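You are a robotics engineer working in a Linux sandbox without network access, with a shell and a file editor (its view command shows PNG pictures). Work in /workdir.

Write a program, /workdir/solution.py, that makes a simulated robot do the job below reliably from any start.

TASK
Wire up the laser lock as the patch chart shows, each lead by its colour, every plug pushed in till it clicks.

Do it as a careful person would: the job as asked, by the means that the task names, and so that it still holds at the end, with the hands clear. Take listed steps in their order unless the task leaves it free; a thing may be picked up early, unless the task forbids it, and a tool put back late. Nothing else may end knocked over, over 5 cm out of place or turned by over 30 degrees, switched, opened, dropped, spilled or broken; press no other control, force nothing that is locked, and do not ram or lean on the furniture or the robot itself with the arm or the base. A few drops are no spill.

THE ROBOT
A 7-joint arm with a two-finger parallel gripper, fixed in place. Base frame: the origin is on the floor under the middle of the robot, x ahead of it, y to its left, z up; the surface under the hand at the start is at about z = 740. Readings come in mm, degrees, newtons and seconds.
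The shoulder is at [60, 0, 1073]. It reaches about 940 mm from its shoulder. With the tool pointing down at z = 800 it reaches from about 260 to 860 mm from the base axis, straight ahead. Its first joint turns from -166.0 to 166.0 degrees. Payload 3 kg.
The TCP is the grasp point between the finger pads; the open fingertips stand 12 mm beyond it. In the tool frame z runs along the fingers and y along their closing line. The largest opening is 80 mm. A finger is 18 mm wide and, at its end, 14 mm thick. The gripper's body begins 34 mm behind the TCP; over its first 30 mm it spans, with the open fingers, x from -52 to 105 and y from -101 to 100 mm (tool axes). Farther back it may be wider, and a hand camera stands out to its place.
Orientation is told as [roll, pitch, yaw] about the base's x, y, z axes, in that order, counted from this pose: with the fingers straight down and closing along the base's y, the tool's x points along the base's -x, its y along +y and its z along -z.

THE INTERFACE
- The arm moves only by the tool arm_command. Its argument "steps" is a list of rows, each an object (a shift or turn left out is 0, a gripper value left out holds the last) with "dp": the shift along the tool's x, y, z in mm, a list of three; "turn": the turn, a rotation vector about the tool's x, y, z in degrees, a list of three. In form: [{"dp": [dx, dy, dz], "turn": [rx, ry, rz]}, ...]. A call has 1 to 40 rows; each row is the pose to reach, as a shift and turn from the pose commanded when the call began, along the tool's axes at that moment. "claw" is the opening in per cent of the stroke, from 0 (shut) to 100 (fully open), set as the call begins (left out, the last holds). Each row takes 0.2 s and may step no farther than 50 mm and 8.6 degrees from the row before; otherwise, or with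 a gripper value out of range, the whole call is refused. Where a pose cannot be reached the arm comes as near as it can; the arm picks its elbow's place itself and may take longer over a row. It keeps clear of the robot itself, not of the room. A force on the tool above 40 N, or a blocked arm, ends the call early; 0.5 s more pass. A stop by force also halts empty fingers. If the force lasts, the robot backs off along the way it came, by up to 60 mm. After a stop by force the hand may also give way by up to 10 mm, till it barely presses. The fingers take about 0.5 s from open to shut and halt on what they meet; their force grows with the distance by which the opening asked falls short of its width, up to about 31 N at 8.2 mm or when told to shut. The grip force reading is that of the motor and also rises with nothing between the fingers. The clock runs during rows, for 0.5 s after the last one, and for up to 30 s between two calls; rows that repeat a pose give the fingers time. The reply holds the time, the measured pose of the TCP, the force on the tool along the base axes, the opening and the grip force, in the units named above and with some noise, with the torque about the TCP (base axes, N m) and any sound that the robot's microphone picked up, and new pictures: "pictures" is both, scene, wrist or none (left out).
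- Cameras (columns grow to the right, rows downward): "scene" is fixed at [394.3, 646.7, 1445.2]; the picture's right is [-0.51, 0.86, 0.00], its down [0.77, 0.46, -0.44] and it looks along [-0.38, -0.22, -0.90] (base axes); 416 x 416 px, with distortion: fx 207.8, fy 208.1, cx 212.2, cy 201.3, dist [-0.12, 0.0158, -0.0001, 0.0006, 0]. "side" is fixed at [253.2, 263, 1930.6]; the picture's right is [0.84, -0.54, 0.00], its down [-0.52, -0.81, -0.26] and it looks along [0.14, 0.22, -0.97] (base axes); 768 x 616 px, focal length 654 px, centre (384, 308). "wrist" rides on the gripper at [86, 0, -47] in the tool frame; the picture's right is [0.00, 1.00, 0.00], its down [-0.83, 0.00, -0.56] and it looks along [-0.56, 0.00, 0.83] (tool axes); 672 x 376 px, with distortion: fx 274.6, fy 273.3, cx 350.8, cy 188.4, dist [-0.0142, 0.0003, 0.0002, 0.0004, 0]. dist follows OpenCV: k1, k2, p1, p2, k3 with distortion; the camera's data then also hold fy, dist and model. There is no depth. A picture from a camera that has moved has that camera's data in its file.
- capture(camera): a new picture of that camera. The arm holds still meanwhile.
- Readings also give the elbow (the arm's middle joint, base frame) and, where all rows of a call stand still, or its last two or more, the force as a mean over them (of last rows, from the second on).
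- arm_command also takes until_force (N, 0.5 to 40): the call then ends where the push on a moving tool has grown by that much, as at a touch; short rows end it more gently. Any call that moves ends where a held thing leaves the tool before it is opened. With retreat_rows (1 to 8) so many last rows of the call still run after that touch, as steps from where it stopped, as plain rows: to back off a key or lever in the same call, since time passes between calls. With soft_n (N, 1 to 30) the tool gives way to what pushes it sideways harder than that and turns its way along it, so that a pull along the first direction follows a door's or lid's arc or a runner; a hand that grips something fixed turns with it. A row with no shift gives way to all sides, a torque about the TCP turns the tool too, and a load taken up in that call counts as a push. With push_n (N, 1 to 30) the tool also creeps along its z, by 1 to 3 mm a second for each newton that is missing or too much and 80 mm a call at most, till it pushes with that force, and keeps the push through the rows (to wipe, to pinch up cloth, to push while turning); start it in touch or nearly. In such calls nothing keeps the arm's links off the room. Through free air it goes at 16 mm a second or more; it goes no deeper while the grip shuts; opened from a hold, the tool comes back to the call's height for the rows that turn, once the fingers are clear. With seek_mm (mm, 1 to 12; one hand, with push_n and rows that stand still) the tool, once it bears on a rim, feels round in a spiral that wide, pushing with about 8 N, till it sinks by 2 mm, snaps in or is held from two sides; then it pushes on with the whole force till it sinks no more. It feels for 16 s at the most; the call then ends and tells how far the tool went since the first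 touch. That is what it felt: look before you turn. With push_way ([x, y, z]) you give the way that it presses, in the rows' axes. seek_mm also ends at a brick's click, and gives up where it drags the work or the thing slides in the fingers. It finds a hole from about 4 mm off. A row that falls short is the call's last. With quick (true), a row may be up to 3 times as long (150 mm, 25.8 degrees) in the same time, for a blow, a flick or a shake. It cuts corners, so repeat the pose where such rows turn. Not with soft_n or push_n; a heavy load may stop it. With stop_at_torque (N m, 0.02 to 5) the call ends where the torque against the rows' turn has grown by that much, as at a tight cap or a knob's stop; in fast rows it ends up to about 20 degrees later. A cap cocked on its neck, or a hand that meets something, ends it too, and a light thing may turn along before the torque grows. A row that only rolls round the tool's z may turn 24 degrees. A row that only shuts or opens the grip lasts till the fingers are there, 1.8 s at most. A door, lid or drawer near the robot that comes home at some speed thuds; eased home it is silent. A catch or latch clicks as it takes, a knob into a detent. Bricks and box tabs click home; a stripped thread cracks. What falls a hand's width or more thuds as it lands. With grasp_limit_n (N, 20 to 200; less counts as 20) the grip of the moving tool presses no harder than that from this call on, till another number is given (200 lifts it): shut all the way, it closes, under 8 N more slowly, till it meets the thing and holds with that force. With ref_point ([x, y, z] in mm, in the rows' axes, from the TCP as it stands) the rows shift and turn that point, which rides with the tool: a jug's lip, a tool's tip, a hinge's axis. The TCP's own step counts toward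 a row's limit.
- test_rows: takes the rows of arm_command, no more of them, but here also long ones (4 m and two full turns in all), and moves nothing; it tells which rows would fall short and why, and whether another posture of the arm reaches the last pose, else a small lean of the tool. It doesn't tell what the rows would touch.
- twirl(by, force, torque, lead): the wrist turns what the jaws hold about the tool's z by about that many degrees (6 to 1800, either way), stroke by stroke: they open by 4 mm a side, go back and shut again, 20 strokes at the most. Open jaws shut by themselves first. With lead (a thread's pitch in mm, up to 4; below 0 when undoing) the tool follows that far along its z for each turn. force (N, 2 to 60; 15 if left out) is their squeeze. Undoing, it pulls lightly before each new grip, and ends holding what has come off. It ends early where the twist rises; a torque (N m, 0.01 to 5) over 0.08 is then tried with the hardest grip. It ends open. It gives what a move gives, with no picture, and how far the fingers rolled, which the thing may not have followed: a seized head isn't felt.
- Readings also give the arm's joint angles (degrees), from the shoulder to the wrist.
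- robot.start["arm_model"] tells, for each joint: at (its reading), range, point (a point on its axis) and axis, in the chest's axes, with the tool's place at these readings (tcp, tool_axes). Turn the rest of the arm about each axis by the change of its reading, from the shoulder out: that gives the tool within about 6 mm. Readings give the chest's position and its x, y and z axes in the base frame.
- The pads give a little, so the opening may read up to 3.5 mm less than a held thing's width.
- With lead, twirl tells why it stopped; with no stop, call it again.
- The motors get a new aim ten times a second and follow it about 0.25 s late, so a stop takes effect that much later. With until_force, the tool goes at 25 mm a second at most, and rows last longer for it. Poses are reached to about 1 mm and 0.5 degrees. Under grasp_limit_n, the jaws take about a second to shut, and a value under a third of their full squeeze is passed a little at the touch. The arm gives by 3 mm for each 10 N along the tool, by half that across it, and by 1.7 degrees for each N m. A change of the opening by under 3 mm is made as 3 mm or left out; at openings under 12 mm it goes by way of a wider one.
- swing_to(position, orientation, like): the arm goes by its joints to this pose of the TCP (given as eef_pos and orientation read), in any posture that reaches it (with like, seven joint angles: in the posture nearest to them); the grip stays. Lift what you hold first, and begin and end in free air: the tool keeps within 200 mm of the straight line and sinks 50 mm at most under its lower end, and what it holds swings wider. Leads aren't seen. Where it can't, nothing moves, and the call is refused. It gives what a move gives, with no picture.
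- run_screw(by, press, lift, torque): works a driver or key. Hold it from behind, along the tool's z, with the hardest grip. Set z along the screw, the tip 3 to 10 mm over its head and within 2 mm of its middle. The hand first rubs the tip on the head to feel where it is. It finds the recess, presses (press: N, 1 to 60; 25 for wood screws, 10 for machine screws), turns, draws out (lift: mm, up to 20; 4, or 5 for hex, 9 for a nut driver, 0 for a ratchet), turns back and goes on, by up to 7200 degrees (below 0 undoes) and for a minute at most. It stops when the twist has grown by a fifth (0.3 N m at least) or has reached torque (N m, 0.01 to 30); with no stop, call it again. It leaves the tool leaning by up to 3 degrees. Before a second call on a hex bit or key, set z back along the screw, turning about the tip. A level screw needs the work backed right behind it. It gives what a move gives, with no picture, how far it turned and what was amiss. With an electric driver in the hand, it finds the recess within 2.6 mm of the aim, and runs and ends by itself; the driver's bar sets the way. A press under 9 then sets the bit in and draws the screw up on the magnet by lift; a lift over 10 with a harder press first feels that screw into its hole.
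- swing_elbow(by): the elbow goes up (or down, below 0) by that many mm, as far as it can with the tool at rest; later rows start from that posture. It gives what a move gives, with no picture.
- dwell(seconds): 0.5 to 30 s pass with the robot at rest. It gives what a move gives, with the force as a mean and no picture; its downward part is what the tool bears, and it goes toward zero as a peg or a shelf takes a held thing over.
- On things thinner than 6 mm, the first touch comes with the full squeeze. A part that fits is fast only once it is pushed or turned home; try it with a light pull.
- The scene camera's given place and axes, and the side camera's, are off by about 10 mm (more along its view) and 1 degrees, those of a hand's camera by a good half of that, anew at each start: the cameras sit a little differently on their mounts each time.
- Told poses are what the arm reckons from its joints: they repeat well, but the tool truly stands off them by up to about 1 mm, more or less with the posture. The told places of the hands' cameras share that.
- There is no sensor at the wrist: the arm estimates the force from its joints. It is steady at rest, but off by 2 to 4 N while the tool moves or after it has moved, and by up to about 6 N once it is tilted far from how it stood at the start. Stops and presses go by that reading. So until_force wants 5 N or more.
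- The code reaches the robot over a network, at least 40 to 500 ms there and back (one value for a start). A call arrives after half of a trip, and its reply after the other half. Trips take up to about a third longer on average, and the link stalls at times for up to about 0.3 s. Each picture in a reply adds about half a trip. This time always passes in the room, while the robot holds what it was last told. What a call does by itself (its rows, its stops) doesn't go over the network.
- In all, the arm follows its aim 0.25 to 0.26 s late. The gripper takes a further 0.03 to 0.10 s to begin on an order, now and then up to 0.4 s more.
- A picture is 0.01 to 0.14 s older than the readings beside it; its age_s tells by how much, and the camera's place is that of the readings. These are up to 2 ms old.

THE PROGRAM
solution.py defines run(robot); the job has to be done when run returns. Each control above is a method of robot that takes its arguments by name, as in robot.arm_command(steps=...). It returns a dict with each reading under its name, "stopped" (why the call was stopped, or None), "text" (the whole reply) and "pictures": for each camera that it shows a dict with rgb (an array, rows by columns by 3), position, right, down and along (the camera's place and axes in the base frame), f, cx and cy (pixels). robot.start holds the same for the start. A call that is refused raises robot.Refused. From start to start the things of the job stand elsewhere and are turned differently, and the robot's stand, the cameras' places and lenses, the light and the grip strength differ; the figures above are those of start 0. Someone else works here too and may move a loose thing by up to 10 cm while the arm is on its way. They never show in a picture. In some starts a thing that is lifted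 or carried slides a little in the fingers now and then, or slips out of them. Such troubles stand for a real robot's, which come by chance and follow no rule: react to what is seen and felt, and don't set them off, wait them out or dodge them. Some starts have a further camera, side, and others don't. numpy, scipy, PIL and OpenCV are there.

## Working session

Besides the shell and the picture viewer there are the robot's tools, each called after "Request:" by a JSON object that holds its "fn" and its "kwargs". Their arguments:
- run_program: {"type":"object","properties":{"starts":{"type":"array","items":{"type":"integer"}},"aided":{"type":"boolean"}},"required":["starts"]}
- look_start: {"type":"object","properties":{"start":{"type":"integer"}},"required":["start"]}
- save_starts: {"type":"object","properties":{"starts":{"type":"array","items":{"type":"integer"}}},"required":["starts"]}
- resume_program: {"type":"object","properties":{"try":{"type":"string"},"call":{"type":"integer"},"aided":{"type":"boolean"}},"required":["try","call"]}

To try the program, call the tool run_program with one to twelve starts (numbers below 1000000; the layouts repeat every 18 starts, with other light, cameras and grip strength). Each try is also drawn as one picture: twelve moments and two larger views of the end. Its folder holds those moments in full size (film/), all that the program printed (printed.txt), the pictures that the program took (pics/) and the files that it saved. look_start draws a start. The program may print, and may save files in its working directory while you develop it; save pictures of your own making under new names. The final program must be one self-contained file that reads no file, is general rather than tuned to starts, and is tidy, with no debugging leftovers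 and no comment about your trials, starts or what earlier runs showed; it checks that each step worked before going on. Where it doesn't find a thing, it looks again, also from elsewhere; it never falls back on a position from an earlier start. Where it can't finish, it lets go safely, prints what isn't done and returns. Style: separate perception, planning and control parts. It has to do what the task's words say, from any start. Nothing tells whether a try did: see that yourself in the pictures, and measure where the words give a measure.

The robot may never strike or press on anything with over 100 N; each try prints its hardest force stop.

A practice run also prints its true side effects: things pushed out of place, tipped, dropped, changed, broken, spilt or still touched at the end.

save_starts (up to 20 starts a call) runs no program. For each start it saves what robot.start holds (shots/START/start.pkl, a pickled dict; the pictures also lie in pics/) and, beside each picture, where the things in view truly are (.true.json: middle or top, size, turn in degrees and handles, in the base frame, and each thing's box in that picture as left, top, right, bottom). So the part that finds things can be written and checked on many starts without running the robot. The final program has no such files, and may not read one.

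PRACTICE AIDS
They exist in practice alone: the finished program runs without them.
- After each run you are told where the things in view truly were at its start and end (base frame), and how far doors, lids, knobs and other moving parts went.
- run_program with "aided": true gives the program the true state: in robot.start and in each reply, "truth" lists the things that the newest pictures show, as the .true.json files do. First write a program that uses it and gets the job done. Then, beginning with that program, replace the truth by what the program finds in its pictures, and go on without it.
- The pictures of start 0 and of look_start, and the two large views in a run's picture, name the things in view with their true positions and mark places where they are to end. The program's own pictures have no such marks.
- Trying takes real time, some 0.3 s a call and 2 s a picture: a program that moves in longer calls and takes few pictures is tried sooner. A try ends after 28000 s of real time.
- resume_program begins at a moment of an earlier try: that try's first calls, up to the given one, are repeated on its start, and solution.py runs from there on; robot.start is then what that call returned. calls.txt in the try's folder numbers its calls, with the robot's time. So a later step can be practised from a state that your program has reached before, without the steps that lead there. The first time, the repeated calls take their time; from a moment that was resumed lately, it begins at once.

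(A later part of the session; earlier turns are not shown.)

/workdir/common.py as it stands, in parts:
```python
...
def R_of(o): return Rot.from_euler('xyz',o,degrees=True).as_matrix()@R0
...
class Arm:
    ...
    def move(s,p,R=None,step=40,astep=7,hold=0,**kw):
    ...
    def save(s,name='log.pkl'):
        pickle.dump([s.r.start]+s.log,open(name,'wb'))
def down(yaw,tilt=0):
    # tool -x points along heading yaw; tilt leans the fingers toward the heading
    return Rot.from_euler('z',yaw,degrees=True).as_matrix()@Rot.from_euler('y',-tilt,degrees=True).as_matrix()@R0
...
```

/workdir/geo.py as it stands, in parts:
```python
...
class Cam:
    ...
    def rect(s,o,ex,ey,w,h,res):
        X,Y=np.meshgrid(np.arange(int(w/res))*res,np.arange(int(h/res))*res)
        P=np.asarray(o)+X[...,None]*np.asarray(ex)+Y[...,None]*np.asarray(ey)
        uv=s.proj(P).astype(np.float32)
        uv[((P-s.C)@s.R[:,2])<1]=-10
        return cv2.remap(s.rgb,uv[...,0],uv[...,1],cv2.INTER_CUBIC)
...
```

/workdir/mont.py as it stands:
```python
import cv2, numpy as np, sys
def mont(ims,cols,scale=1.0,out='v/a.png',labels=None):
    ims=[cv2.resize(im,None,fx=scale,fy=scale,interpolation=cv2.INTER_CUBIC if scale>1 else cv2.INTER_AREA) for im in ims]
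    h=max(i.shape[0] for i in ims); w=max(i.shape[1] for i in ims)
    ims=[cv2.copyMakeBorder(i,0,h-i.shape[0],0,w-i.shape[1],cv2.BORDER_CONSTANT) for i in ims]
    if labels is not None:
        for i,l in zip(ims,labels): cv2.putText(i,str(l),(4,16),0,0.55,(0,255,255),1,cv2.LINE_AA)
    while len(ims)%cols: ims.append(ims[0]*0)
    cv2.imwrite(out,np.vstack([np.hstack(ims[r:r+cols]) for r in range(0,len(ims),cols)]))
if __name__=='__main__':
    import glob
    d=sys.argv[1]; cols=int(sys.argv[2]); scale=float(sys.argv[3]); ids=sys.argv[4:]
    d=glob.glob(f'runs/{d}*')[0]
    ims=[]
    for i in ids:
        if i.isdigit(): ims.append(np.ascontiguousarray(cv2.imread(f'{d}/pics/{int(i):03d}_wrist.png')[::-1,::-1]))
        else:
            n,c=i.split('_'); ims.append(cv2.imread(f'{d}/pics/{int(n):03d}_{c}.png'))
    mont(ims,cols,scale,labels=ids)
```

View /workdir/v/a.png

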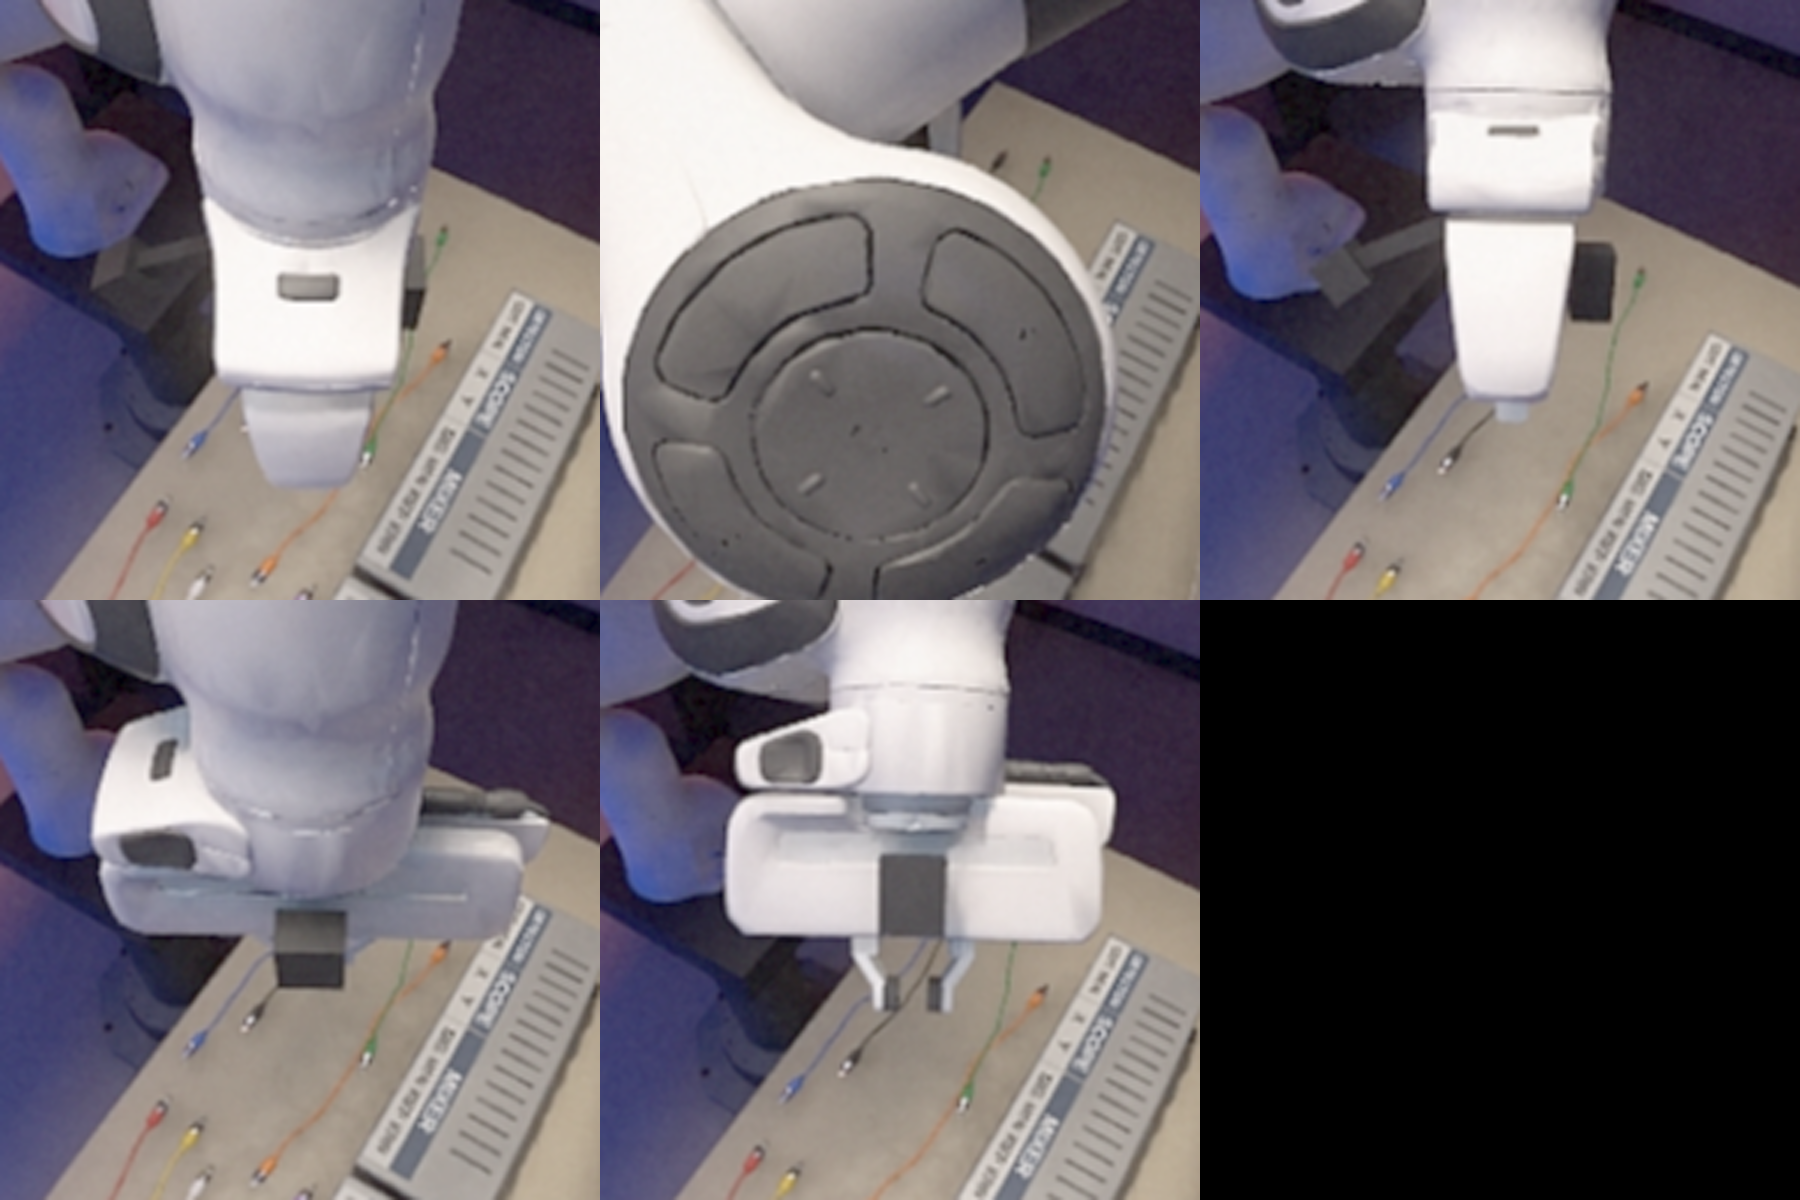

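```bash
cd /workdir; cat > t3.py <<'EOF'
from geo import *
from mont import mont
import json
L=pickle.load(open('runs/003_start0/log.pkl','rb'))
pics={i:r['pictures']['wrist'] for i,r in enumerate(L)}
corr=np.load('corr0.npy')
ims=[]
for i,c,yaw in ((18,(257,368),-5),(18,(346,382),184),(17,(346,382),184),(17,(384,470),181),(10,(384,470),181),(9,(157,551),13)):
    cam=Cam(pics[i],corr); d=np.array([np.cos(np.radians(yaw)),np.sin(np.radians(yaw)),0]); n=np.array([d[1],-d[0],0])
    im=cam.rect(np.array([*c,746])-40*d-12*n,d,n,70,24,0.1)[...,::-1]
    im=(255*(im/255.)**0.7).astype(np.uint8)
    for s in range(-40,31,5): cv2.line(im,((s+40)*10,0),((s+40)*10,20 if s%10 else 40),(0,255,255) if s else (0,0,255),1)
    ims.append(im)
mont(ims,2)
for i in range(18):
    T=json.load(open(f'shots/{i}/pics/000_side.true.json'))['things']
    print(i,sorted(set(t['centre'][2] for t in T if 'plug' in t['name'])),[ (t['name'][:3],t['centre'][:2]) for t in T if 'lead' in t['name']][:3])
EOF
python3 t3.py
```

```text
0 [746.0] [('red', [522.0, 391.0]), ('yel', [520.0, 430.0]), ('gre', [-16.0, 516.0])]
1 [746.0] [('red', [456.0, 376.0]), ('yel', [475.0, 426.0]), ('gre', [-78.0, 598.0])]
2 [746.0] [('red', [514.0, 372.0]), ('yel', [539.0, 428.0]), ('gre', [-2.0, 542.0])]
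3 [746.0] [('red', [622.0, 375.0]), ('yel', [555.0, 424.0]), ('gre', [7.0, 572.0])]
4 [746.0, 747.0] [('red', [380.0, -492.0]), ('yel', [545.0, -551.0]), ('gre', [565.0, -16.0])]
5 [746.0] [('red', [642.0, -168.0]), ('yel', [692.0, -135.0]), ('gre', [377.0, 359.0])]
6 [746.0] [('red', [466.0, 364.0]), ('yel', [494.0, 479.0]), ('gre', [-128.0, 582.0])]
7 [746.0] [('red', [455.0, 362.0]), ('yel', [396.0, 416.0]), ('gre', [44.0, 569.0])]
8 [746.0] [('red', [451.0, 134.0]), ('yel', [629.0, 207.0]), ('gre', [327.0, 523.0])]
9 [746.0] [('red', [500.0, 413.0]), ('yel', [465.0, 479.0]), ('gre', [-45.0, 601.0])]
10 [746.0, 747.0] [('red', [515.0, 336.0]), ('yel', [591.0, 419.0]), ('gre', [182.0, 499.0])]
11 [746.0] [('red', [371.0, -533.0]), ('yel', [479.0, -588.0]), ('gre', [536.0, -148.0])]
12 [746.0] [('red', [552.0, 482.0]), ('yel', [473.0, 426.0]), ('gre', [-68.0, 592.0])]
13 [746.0] [('red', [520.0, -38.0]), ('yel', [583.0, 138.0]), ('gre', [270.0, 455.0])]
14 [746.0] [('red', [467.0, 132.0]), ('yel', [662.0, 218.0]), ('gre', [255.0, 662.0])]
15 [746.0] [('red', [449.0, 390.0]), ('yel', [511.0, 416.0]), ('gre', [-9.0, 583.0])]
16 [746.0] [('red', [502.0, 416.0]), ('yel', [479.0, 475.0]), ('gre', [-42.0, 588.0])]
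17 [746.0, 747.0] [('red', [448.0, 169.0]), ('yel', [576.0, 293.0]), ('gre', [279.0, 645.0])]
```

View /workdir/v/a.png

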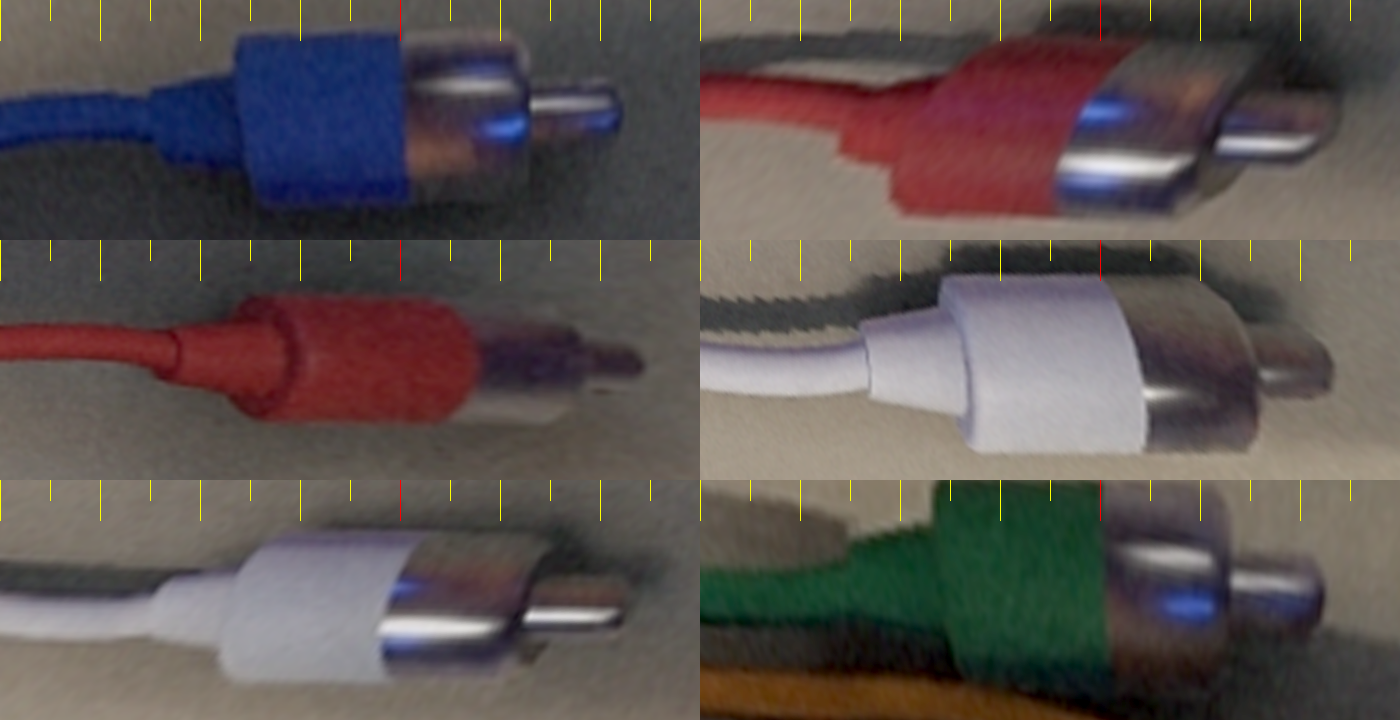

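```bash
cd /workdir; cat common.py > solution.py; cat >> solution.py <<'EOF'
def hd(a): return np.array([np.cos(np.radians(a)),np.sin(np.radians(a)),0])
def show(tag,r):
    extra=[l for l in r['text'].split('\n') if l.split(':')[0] not in ('time_s','eef_pos','orientation','contact_force','wrist_torque','width','finger_force','joint angles','elbow','chest position','chest axes','mean force') and not l.startswith('joints allow')]
    print(tag,r['time_s'],r['eef_pos'],r['contact_force'],r['width'],r['finger_force'],[e[:150] for e in extra],[k for k in r if 'sound' in k])
def plug(a,robot,c,yaw,sock):
    T=25; Z=755.6
    g=np.array([*c,Z])-8.5*hd(yaw)
    a.move(g+[0,0,80],down(yaw,T),claw=35,pictures='wrist',hold=1)
    a.move(g+[0,0,15],pictures='wrist',hold=1)
    show('at',a.move(g,step=5,hold=1,pictures='wrist'))
    show('grip',a.move(g,claw=0,hold=3,pictures='wrist'))
    show('lift',a.move(g+[0,0,50],step=15,pictures='wrist'))
    pre=np.array(sock)+[0,-(20.5+10+8),Z-746.2]
    a.move([g[0],440,830],down(yaw,T))
    a.move([pre[0],480,830],down(90,T),step=25,pictures='scene')
    show('pre',a.move(pre,hold=1,pictures='wrist'))
    show('push',a.move(pre+[0,22,0],step=1.5,until_force=8,pictures='wrist'))
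    show('push2',a.move(pre+[0,24,0],step=1.5,until_force=25,pictures='wrist'))
    show('open',a.move(a.p,claw=28,hold=2,pictures='wrist'))
    a.move(a.p+[0,-10,50],pictures='wrist')
    a.move(a.p+[0,-60,80],down(90,0),pictures='both')
    a.log.append(robot.capture(camera='side'))
def run(robot):
    a=Arm(robot)
    a.move([300,430,950],down(130,10))
    plug(a,robot,(346,382),184,(137.1,604.6,779.5))
    plug(a,robot,(384,470),181,(217.1,604.7,779.5))
    a.move([0,450,1100],down(90,0),pictures='scene')
    a.log.append(robot.capture(camera='side'))
    a.save()
EOF
cat > vw.py <<'EOF'
import sys,glob,pickle,numpy as np
from mont import mont
d=glob.glob(f'runs/{sys.argv[1]}*')[0]; cam=sys.argv[2]; cols=int(sys.argv[3]); sc=float(sys.argv[4]); sel=[int(a) for a in sys.argv[5:]]
L=pickle.load(open(d+'/log.pkl','rb'))
ims=[(i,r['pictures'][cam]['rgb'][...,::-1]) for i,r in enumerate(L) if i and cam in r.get('pictures',{})]
if cam=='wrist': ims=[(i,im[::-1,::-1]) for i,im in ims]
if sel: ims=[ims[k] for k in sel]
mont([np.ascontiguousarray((255*(im/255.)**0.75).astype(np.uint8)) for _,im in ims],cols,sc,labels=[i for i,_ in ims])
EOF
```

```text
(no output)
```

Request:
{"fn": "run_program", "kwargs": {"starts": [0]}}

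```text
start 0: the program ran to its end; ended at 62 s after 31 calls; force stops 1, the hardest at 40 N; side effects: none; picture: runs/005_start0/film.png
truly, at the start (base frame, mm): red coaxial lead middle [522.0, 391.0, 743.0]; red plug middle [346.0, 382.0, 746.0], turned -86.0 degrees; red plug middle [698.0, 399.0, 746.0], turned 92.0 degrees; yellow coaxial lead middle [520.0, 430.0, 743.0]; yellow plug middle [344.0, 431.0, 746.0], turned 90.0 degrees; yellow plug middle [696.0, 431.0, 746.0], turned -89.0 degrees; green coaxial lead middle [-16.0, 516.0, 744.0]; green plug middle [-188.0, 478.0, 746.0], turned -78.0 degrees; green plug middle [157.0, 551.0, 746.0], turned 103.0 degrees; white coaxial lead middle [561.0, 474.0, 743.0]; white plug middle [384.0, 470.0, 746.0], turned -89.0 degrees; white plug middle [737.0, 475.0, 746.0], turned 90.0 degrees; blue coaxial lead middle [81.0, 381.0, 743.0]; blue plug middle [-95.0, 392.0, 746.0], turned -93.0 degrees; blue plug middle [257.0, 368.0, 746.0], turned 85.0 degrees; purple coaxial lead middle [518.0, 558.0, 743.0]
truly, at the end (base frame, mm): red coaxial lead middle [237.0, 467.0, 755.0]; red plug middle [137.0, 591.0, 780.0], turned 179.0 degrees; red plug middle [396.0, 408.0, 747.0], turned 80.0 degrees; yellow coaxial lead middle [520.0, 431.0, 743.0]; yellow plug middle [343.0, 431.0, 747.0], turned 82.0 degrees; yellow plug middle [697.0, 432.0, 747.0], turned -67.0 degrees; green coaxial lead middle [-20.0, 546.0, 745.0]; green plug middle [-191.0, 503.0, 747.0], turned -81.0 degrees; green plug middle [150.0, 597.0, 746.0], turned 106.0 degrees; white coaxial lead middle [561.0, 474.0, 743.0]; white plug middle [384.0, 470.0, 746.0], turned -89.0 degrees; white plug middle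 [737.0, 475.0, 746.0], turned 90.0 degrees; blue coaxial lead middle [81.0, 381.0, 743.0]; blue plug middle [257.0, 368.0, 746.0], turned 85.0 degrees; purple coaxial lead middle [518.0, 558.0, 743.0]; purple plug middle [342.0, 575.0, 746.0], turned 84.0 degrees
at 10.7 [354.1, 382.8, 755.7] [2.0, 2.7, 0.1] 28.3 0.1 [] []
grip 12.7 [354.1, 382.8, 755.7] [2.0, 2.7, 0.1] 12.2 31.0 [] []
lift 14.5 [354.0, 382.6, 805.3] [3.0, 1.8, -0.7] 12.2 31.2 [] []
pre 21.3 [137.1, 565.7, 788.4] [0.9, -0.1, 0.4] 12.2 31.2 [] []
push 24.1 [137.2, 575.2, 788.9] [1.1, -3.1, 1.5] 12.2 31.2 ["stopped in row 9: the force on the tool changed by as much as was asked; the commanded pose now lies on the row's line, as far along as the tool got"] []
push2 27.1 [137.1, 583.1, 789.1] [-0.1, -18.6, 3.8] 12.2 31.0 ['heard: snap'] []
open 29.3 [137.1, 583.0, 789.1] [0.5, 0.7, 1.3] 22.0 0.1 [] []
at 38.9 [236.6, 547.8, 756.8] [0.3, -0.5, 10.1] 28.0 0.1 [] []
grip 40.9 [235.2, 547.4, 756.0] [-1.8, -1.8, 9.2] 1.8 30.9 [] []
lift 42.8 [232.2, 546.6, 802.6] [1.6, -0.3, 0.2] 1.8 30.7 [] []
pre 47.7 [217.2, 565.8, 788.5] [0.3, -0.6, 2.4] 1.8 30.9 ['stops so far: 1, the hardest at 40 N'] []
push 51.7 [217.2, 588.3, 788.6] [0.2, -3.6, 3.4] 1.8 31.0 ['stops so far: 1, the hardest at 40 N'] []
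push2 53.2 [217.6, 589.3, 788.9] [1.2, -5.5, 6.1] 1.8 30.3 ['stops so far: 1, the hardest at 40 N'] []
open 55.0 [217.3, 589.5, 788.8] [1.0, -3.5, 4.8] 22.8 0.0 ['stops so far: 1, the hardest at 40 N'] []
```

```bash
cd /workdir; python3 vw.py 005 wrist 3 0.9 0 1 2 3 4 5 6 7 8 9 10 11; python3 -c "
import pickle
L=pickle.load(open('runs/005_start0/log.pkl','rb'))
for i,r in enumerate(L):
    if r.get('stopped') or 'heard' in r['text']: print(i,r['eef_pos'],r['orientation'],r['stopped'],[k for k in r])
" | cut -c1-420
```

```text
10 [137.2, 575.2, 788.9] [0.1, -24.9, 89.8] stopped in row 9: the force on the tool changed by as much as was asked; the commanded pose now lies on the row's line, as far along as the tool got ['stopped', 'text', 'time_s', 'eef_pos', 'orientation', 'contact_force', 'wrist_torque', 'width', 'finger_force', 'joint angles', 'elbow', "joints allow a turn about the tool's z of", 'chest position', 'chest axes', 'stopped in
11 [137.1, 583.1, 789.1] [0.1, -24.4, 89.6] None ['stopped', 'text', 'time_s', 'eef_pos', 'orientation', 'contact_force', 'wrist_torque', 'width', 'finger_force', 'joint angles', 'elbow', "joints allow a turn about the tool's z of", 'chest position', 'chest axes', 'heard', 'pictures']
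22 [182.8, 592.9, 824.2] [-5.3, -24.9, 92.0] stopped in row 7: the force on the tool passed its limit at 40 N (the readings are from after the stop); the commanded pose is now the measured one ['stopped', 'text', 'time_s', 'eef_pos', 'orientation', 'contact_force', 'wrist_torque', 'width', 'finger_force', 'joint angles', 'elbow', "joints allow a turn about the tool's z of", 'chest position', 'chest axes', 'stops so f
```

View /workdir/v/a.png

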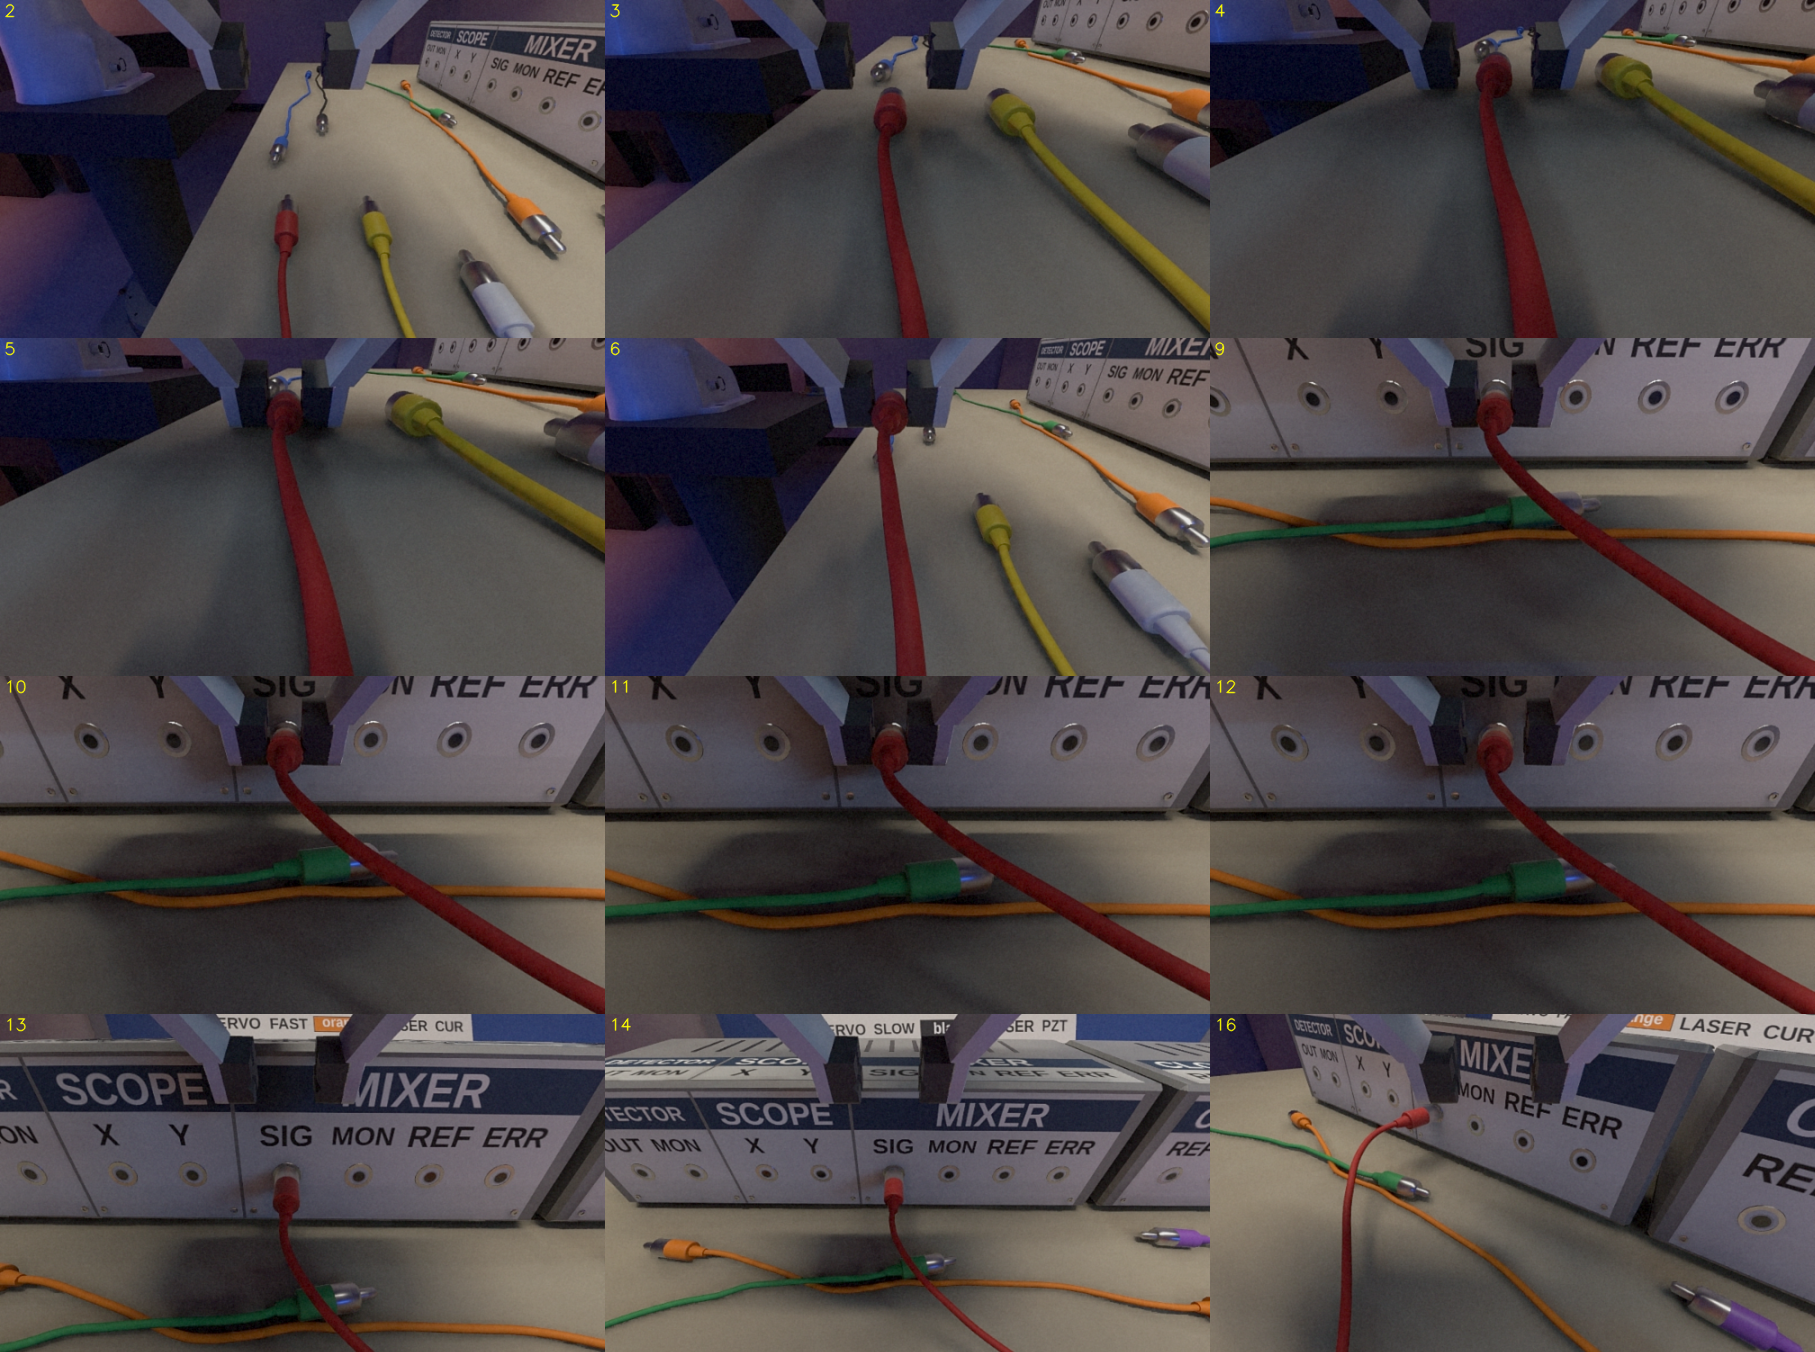

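```bash
cd /workdir; python3 -c "
import pickle
L=pickle.load(open('runs/005_start0/log.pkl','rb'))
for i in range(11,20):
    r=L[i]
    print(i,r.get('eef_pos'),r.get('orientation'),r.get('joint angles'),r.get('stopped'))
print(L[16]['text']); print(L[11]['heard']); print(L[15].keys(), L[15]['text'])
" | cut -c1-420
```

```text
11 [137.1, 583.1, 789.1] [0.1, -24.4, 89.6] [61.7, 43.8, 32.3, 106.9, 113.6, -20.0, -127.3] None
12 [137.1, 583.0, 789.1] [0.0, -24.4, 89.7] [61.7, 43.7, 32.2, 107.1, 113.4, -19.9, -127.0] None
13 [137.1, 580.0, 839.2] [-0.3, -25.1, 90.2] [53.5, 40.6, 41.8, 108.3, 116.5, -25.2, -132.6] None
14 [136.1, 556.4, 867.5] [-0.2, -16.2, 90.2] [68.2, 35.8, 18.9, 97.8, 163.3, -32.6, -175.1] None
15 None None None None
16 [229.6, 547.0, 833.3] [-4.9, -22.5, 125.0] [32.1, 51.1, 50.5, 97.5, 141.1, -32.7, -209.0] None
17 [235.1, 546.6, 768.0] [-4.8, -22.5, 124.9] [32.9, 58.6, 49.4, 97.1, 129.8, -29.3, -202.1] None
18 [236.6, 547.8, 756.8] [-4.7, -22.5, 124.9] [33.2, 60.3, 49.1, 96.1, 128.8, -29.1, -202.0] None
19 [235.2, 547.4, 756.0] [-5.0, -22.6, 124.9] [33.6, 59.7, 48.6, 96.7, 128.7, -28.3, -201.3] None
time_s: 35.3
eef_pos: [229.6, 547.0, 833.3]
orientation: [-4.9, -22.5, 125.0]
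contact_force: [0.5, 0.2, 1.5]
wrist_torque: [-0.18, -0.11, 0.02]
width: 28.0
finger_force: 0.1
joint angles: [32.1, 51.1, 50.5, 97.5, 141.1, -32.7, -209.0]
elbow: [263.0, 202.1, 1230.9]
out of reach, approached as far as the arm can: row 6 (row 6: joint 6, 7 at its end (1 is at the shoulder); short by 18.0 mm and 6.0 degrees)
joints allow a turn about the tool's z of: [340.0, 0.0]
chest position: [-0.0, 0.0, 1073.1]
chest axes: [[1.0, -0.0001, 0.0001], [0.0001, 1.0, 0.0], [-0.0001, 0.0, 1.0]]
snap
dict_keys(['stopped', 'text', 'taken', 'pictures']) taken
```

```bash
cd /workdir; cat > kin.py <<'EOF'
import numpy as np
from scipy.spatial.transform import Rotation as Rot
def rot(a,t):
    K=np.array([[0,-a[2],a[1]],[a[2],0,-a[0]],[-a[1],a[0],0]])
    return np.eye(3)+np.sin(t)*K+(1-np.cos(t))*K@K
class Kin:
    def __init__(s,start):
        m=start['arm_model']; s.at=np.array(m['at']); s.rng=np.array(m['range']); ch=np.array(start['chest position'])
        s.pt=np.array(m['point'])+ch; s.ax=np.array(m['axis']); s.ax/=np.linalg.norm(s.ax,axis=1,keepdims=True)
        s.tcp=np.array(m['tcp'])+ch; u,_,v=np.linalg.svd(np.array(m['tool_axes']).T); s.Rt=u@v
    def fk(s,q):
        R=np.eye(3); t=np.zeros(3); P=[];A=[]
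        for i in range(7):
            P.append(R@s.pt[i]+t); A.append(R@s.ax[i])
            r=rot(s.ax[i],np.radians(q[i]-s.at[i])); t=t+R@(s.pt[i]-r@s.pt[i]); R=R@r
        p=R@s.tcp+t; P=np.array(P);A=np.array(A)
        J=np.vstack([np.cross(A,p-P).T/1000,A.T])
        return p,R@s.Rt,J,P
    def step(s,q,p,R,it=20,W=np.ones(7)):
        q=np.array(q,float)
        for _ in range(it):
            p0,R0,J,_=s.fk(q)
            e=np.r_[(p-p0)/1000,Rot.from_matrix(R@R0.T).as_rotvec()]
            if np.abs(e).max()<1e-5: break
            q+=np.degrees(W*(J.T@np.linalg.solve(J*W@J.T+1e-5*np.eye(6),e)))
        return q
    def line(s,q,p,R,n=20,W=np.ones(7)):
        p0,R0,_,_=s.fk(q); rv=Rot.from_matrix(R0.T@R).as_rotvec()
        for i in range(1,n+1):
            q=s.step(q,p0+(p-p0)*i/n,R0@Rot.from_rotvec(rv*i/n).as_matrix(),W=W)
        return q
EOF
cat > t4.py <<'EOF'
from geo import *
from kin import *
np.set_printoptions(precision=1,suppress=True,linewidth=200)
for run in ('003','005'):
    import glob
    L=[r for r in pickle.load(open(glob.glob(f'runs/{run}*')[0]+'/log.pkl','rb')) if 'eef_pos' in r]
    k=Kin(L[0])
    for a,b in list(zip(L,L[1:]))[:14]:
        q=np.array(b['joint angles']); p,R,_,P=k.fk(q)
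        pr=k.line(a['joint angles'],np.array(b['eef_pos']),R_of(b['orientation']))
        print(np.array(b['eef_pos']),np.array(b['orientation']),q,'minnorm',pr-q,'fkerr',np.round(np.linalg.norm(p-b['eef_pos']),1))
EOF
python3 t4.py
```

```text
[100.4 449.7 949.6] [ 0.2  0.  90. ] [ 60.   -6.1  25.1 145.    4.3  40.6  -8.4] minnorm [ 1.1  0.1 -1.1  0.1 -0.2 -0.1  0.2] fkerr 0.8
[ 99.9 500.3 859.8] [  0.1 -15.1  90. ] [ 63.2  13.1  19.  146.2 -15.5   6.8   6.3] minnorm [ 1.1 -0.1 -1.   0.1  1.1 -0.1 -0.8] fkerr 0.5
[ 99.5 500.1 859.9] [  0.  -34.8  90.1] [ 88.8  18.3  -8.  153.4 -15.8 -27.1   8.2] minnorm [-2.6 -0.1  3.   0.2  1.9  0.2 -2. ] fkerr 0.4
[ -0.1 499.8 869.7] [ -0.3 -20.   55.3] [147.6  16.2 -48.4 145.5 -14.5  10.2  60.5] minnorm [ 21.1  11.9 -13.1  -1.7  50.    2.9 -37.1] fkerr 0.6
[199.7 499.6 870. ] [  0.2 -19.9 124.9] [ 23.1  18.9  47.9 141.3  10.6  15.  -66.8] minnorm [-2.4  0.9  1.9  0.1 -3.6 -0.2  2.6] fkerr 0.8
[100.4 480.1 870.3] [ 19.9 -20.   90.1] [ 16.9  19.4  65.7 148.3  35.9   9.8 -49.5] minnorm [ 0.4 -0.2 -0.3 -0.1  0.8  0.1 -0.6] fkerr 0.4
[ 99.8 480.  869.9] [-19.9 -20.1  90. ] [154.1  21.  -67.5 150.5 -34.1   1.9  38.9] minnorm [  3.9   2.5  -0.1   1.7  20.   -1.5 -15.6] fkerr 0.5
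[ 49.9 545.2 800. ] [  0.1 -15.   90. ] [ 89.9  26.3   0.4 136.4  -4.2   2.2   4.4] minnorm [-3.2  0.2  1.9 -0.3 -8.6  0.3  6.9] fkerr 1.3
[190.6 544.7 799.8] [  0.1 -15.   90. ] [ 64.   28.3  10.6 133.2  -5.6   4.6 -11.8] minnorm [ 0.4 -0.  -0.3  0.   0.7 -0.  -0.4] fkerr 0.2
[299.9 479.8 879.6] [  0.  -25.1  90.2] [ 14.3  19.6  45.7 143.9  -0.2   1.  -34.3] minnorm [ 0.  0. -0. -0. -0.  0. -0.] fkerr 0.2
[400.  545.1 799.7] [ -0.2 -15.   90. ] [ 37.   38.6  19.5 114.6  -9.9  16.7 -29.5] minnorm [ 0.1 -0.  -0.1 -0.   0.1 -0.  -0.2] fkerr 0.1
[520.4 545.1 809.6] [  0.1 -15.   90. ] [ 29.6  47.2  21.2  96.1  -9.2  28.7 -39.4] minnorm [ 0.1 -0.  -0.2 -0.1  0.4 -0.  -0.3] fkerr 1.1
[470.6 499.8 860.4] [  0.  -29.9  90.1] [  8.6  37.5  40.2 120.9  -0.8   9.1 -50.8] minnorm [-0.   0.   0.  -0.  -0.1  0.  -0.1] fkerr 0.2
[379.9 500.  870. ] [ -0.2 -20.1  55.3] [ 60.9  21.2  -3.3 131.7   0.1   7.1   2.7] minnorm [-0.1 -0.   0.1 -0.   0.2  0.  -0.2] fkerr 0.5
[300.6 430.1 949.1] [  0.  -10.1 130. ] [ 53.4   0.    5.5 139.4  15.4  38.4 -83. ] minnorm [ 1.9 -0.  -1.8  0.1  0.1 -0.1 -0.1] fkerr 0.4
[354.7 382.5 835. ] [  -0.1  -25.2 -176. ] [  44.6   21.4    2.9  126.7   20.5   52.5 -152. ] minnorm [-1.6  0.   1.6  0.  -0.8 -0.2  0.6] fkerr 0.5
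[354.3 382.7 770.4] [  -0.1  -25.  -176. ] [  43.7   30.1    4.3  125.2   21.3   45.2 -154.1] minnorm [ 0.9 -0.  -0.8 -0.1  0.6  0.2 -0.3] fkerr 0.1
[354.1 382.8 755.7] [  -0.2  -25.  -176. ] [  43.5   32.3    4.6  124.5   21.5   43.8 -154.5] minnorm [ 0.1 -0.1 -0.1  0.1  0.2 -0.1 -0.1] fkerr 0.4
[354.1 382.8 755.7] [  -0.2  -25.  -176. ] [  43.5   32.3    4.6  124.5   21.5   43.7 -154.5] minnorm [-0.  -0.1  0.   0.1  0.   0.  -0. ] fkerr 0.5
[354.  382.6 805.3] [  -0.1  -25.  -176. ] [  44.9   25.2    2.9  126.3   21.2   49.  -153.1] minnorm [-1.3  0.   1.3  0.1 -0.7 -0.2  0.5] fkerr 0.3
[354.  440.  829.5] [  -0.1  -25.  -176. ] [  46.8   27.4    4.7  117.7   19.9   54.  -147.2] minnorm [ 0.7 -0.  -0.8  0.1  0.5  0.1 -0.3] fkerr 0.7
[137.  479.7 830. ] [  0.  -25.   90.3] [  75.5   20.8   14.4  132.2  121.5   -4.7 -125. ] minnorm [-1.3  0.3  1.1 -0.4  1.5 -0.5 -1.8] fkerr 0.7
[137.1 565.7 788.4] [  0.2 -25.   89.7] [  67.5   38.5   25.   114.   109.6  -13.5 -118.5] minnorm [ 0.5  0.  -0.7 -0.9  3.5  0.1 -3.6] fkerr 0.4
[137.2 575.2 788.9] [  0.1 -24.9  89.8] [  64.9   40.9   28.   110.1  113.7  -16.3 -124.9] minnorm [-1.3  0.3  1.8  1.  -4.4 -0.6  3.9] fkerr 0.6
[137.1 583.1 789.1] [  0.1 -24.4  89.6] [  61.7   43.8   32.3  106.9  113.6  -20.  -127.3] minnorm [ 0.2 -0.1 -0.4  0.1  0.5  0.3 -0.3] fkerr 1.0
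[137.1 583.  789.1] [  0.  -24.4  89.7] [  61.7   43.7   32.2  107.1  113.4  -19.9 -127. ] minnorm [ 0.2 -0.  -0.2  0.   0.1  0.1 -0.1] fkerr 1.0
[137.1 580.  839.2] [ -0.3 -25.1  90.2] [  53.5   40.6   41.8  108.3  116.5  -25.2 -132.6] minnorm [ 0.7 -0.3 -0.9 -0.3  1.2  0.4 -0.9] fkerr 0.6
[136.1 556.4 867.5] [ -0.2 -16.2  90.2] [  68.2   35.8   18.9   97.8  163.3  -32.6 -175.1] minnorm [-22.    9.3  33.1   4.8 -38.   -8.1  29.7] fkerr 0.3
```

```bash
cd /workdir; cat > t5.py <<'EOF'
from geo import *
from mont import mont
L=pickle.load(open('runs/002_start0/log.pkl','rb'))
corr=np.load('corr0.npy')
c=Cam(L[1]['pictures']['wrist'],corr)
a=c.rect([-100,760,841.5],[1,0,0],[0,-1,0],820,170,0.5)[...,::-1]
s=pickle.load(open('shots/0/start.pkl','rb'))
import json
side=json.load(open('runs/002_start0/pics/002_side.json')); side['rgb']=cv2.imread('runs/002_start0/pics/002_side.png')[...,::-1]
b=Cam(s['pictures']['side']).rect([-100,760,841.5],[1,0,0],[0,-1,0],820,170,0.5)[...,::-1]
d=Cam(s['pictures']['scene']).rect([-100,760,841.5],[1,0,0],[0,-1,0],820,170,0.5)[...,::-1]
ims=[np.ascontiguousarray((255*(im/255.)**0.75).astype(np.uint8)) for im in (a,b,d)]
mont(ims,1)
EOF
python3 t5.py
```

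```text
(no output)
```

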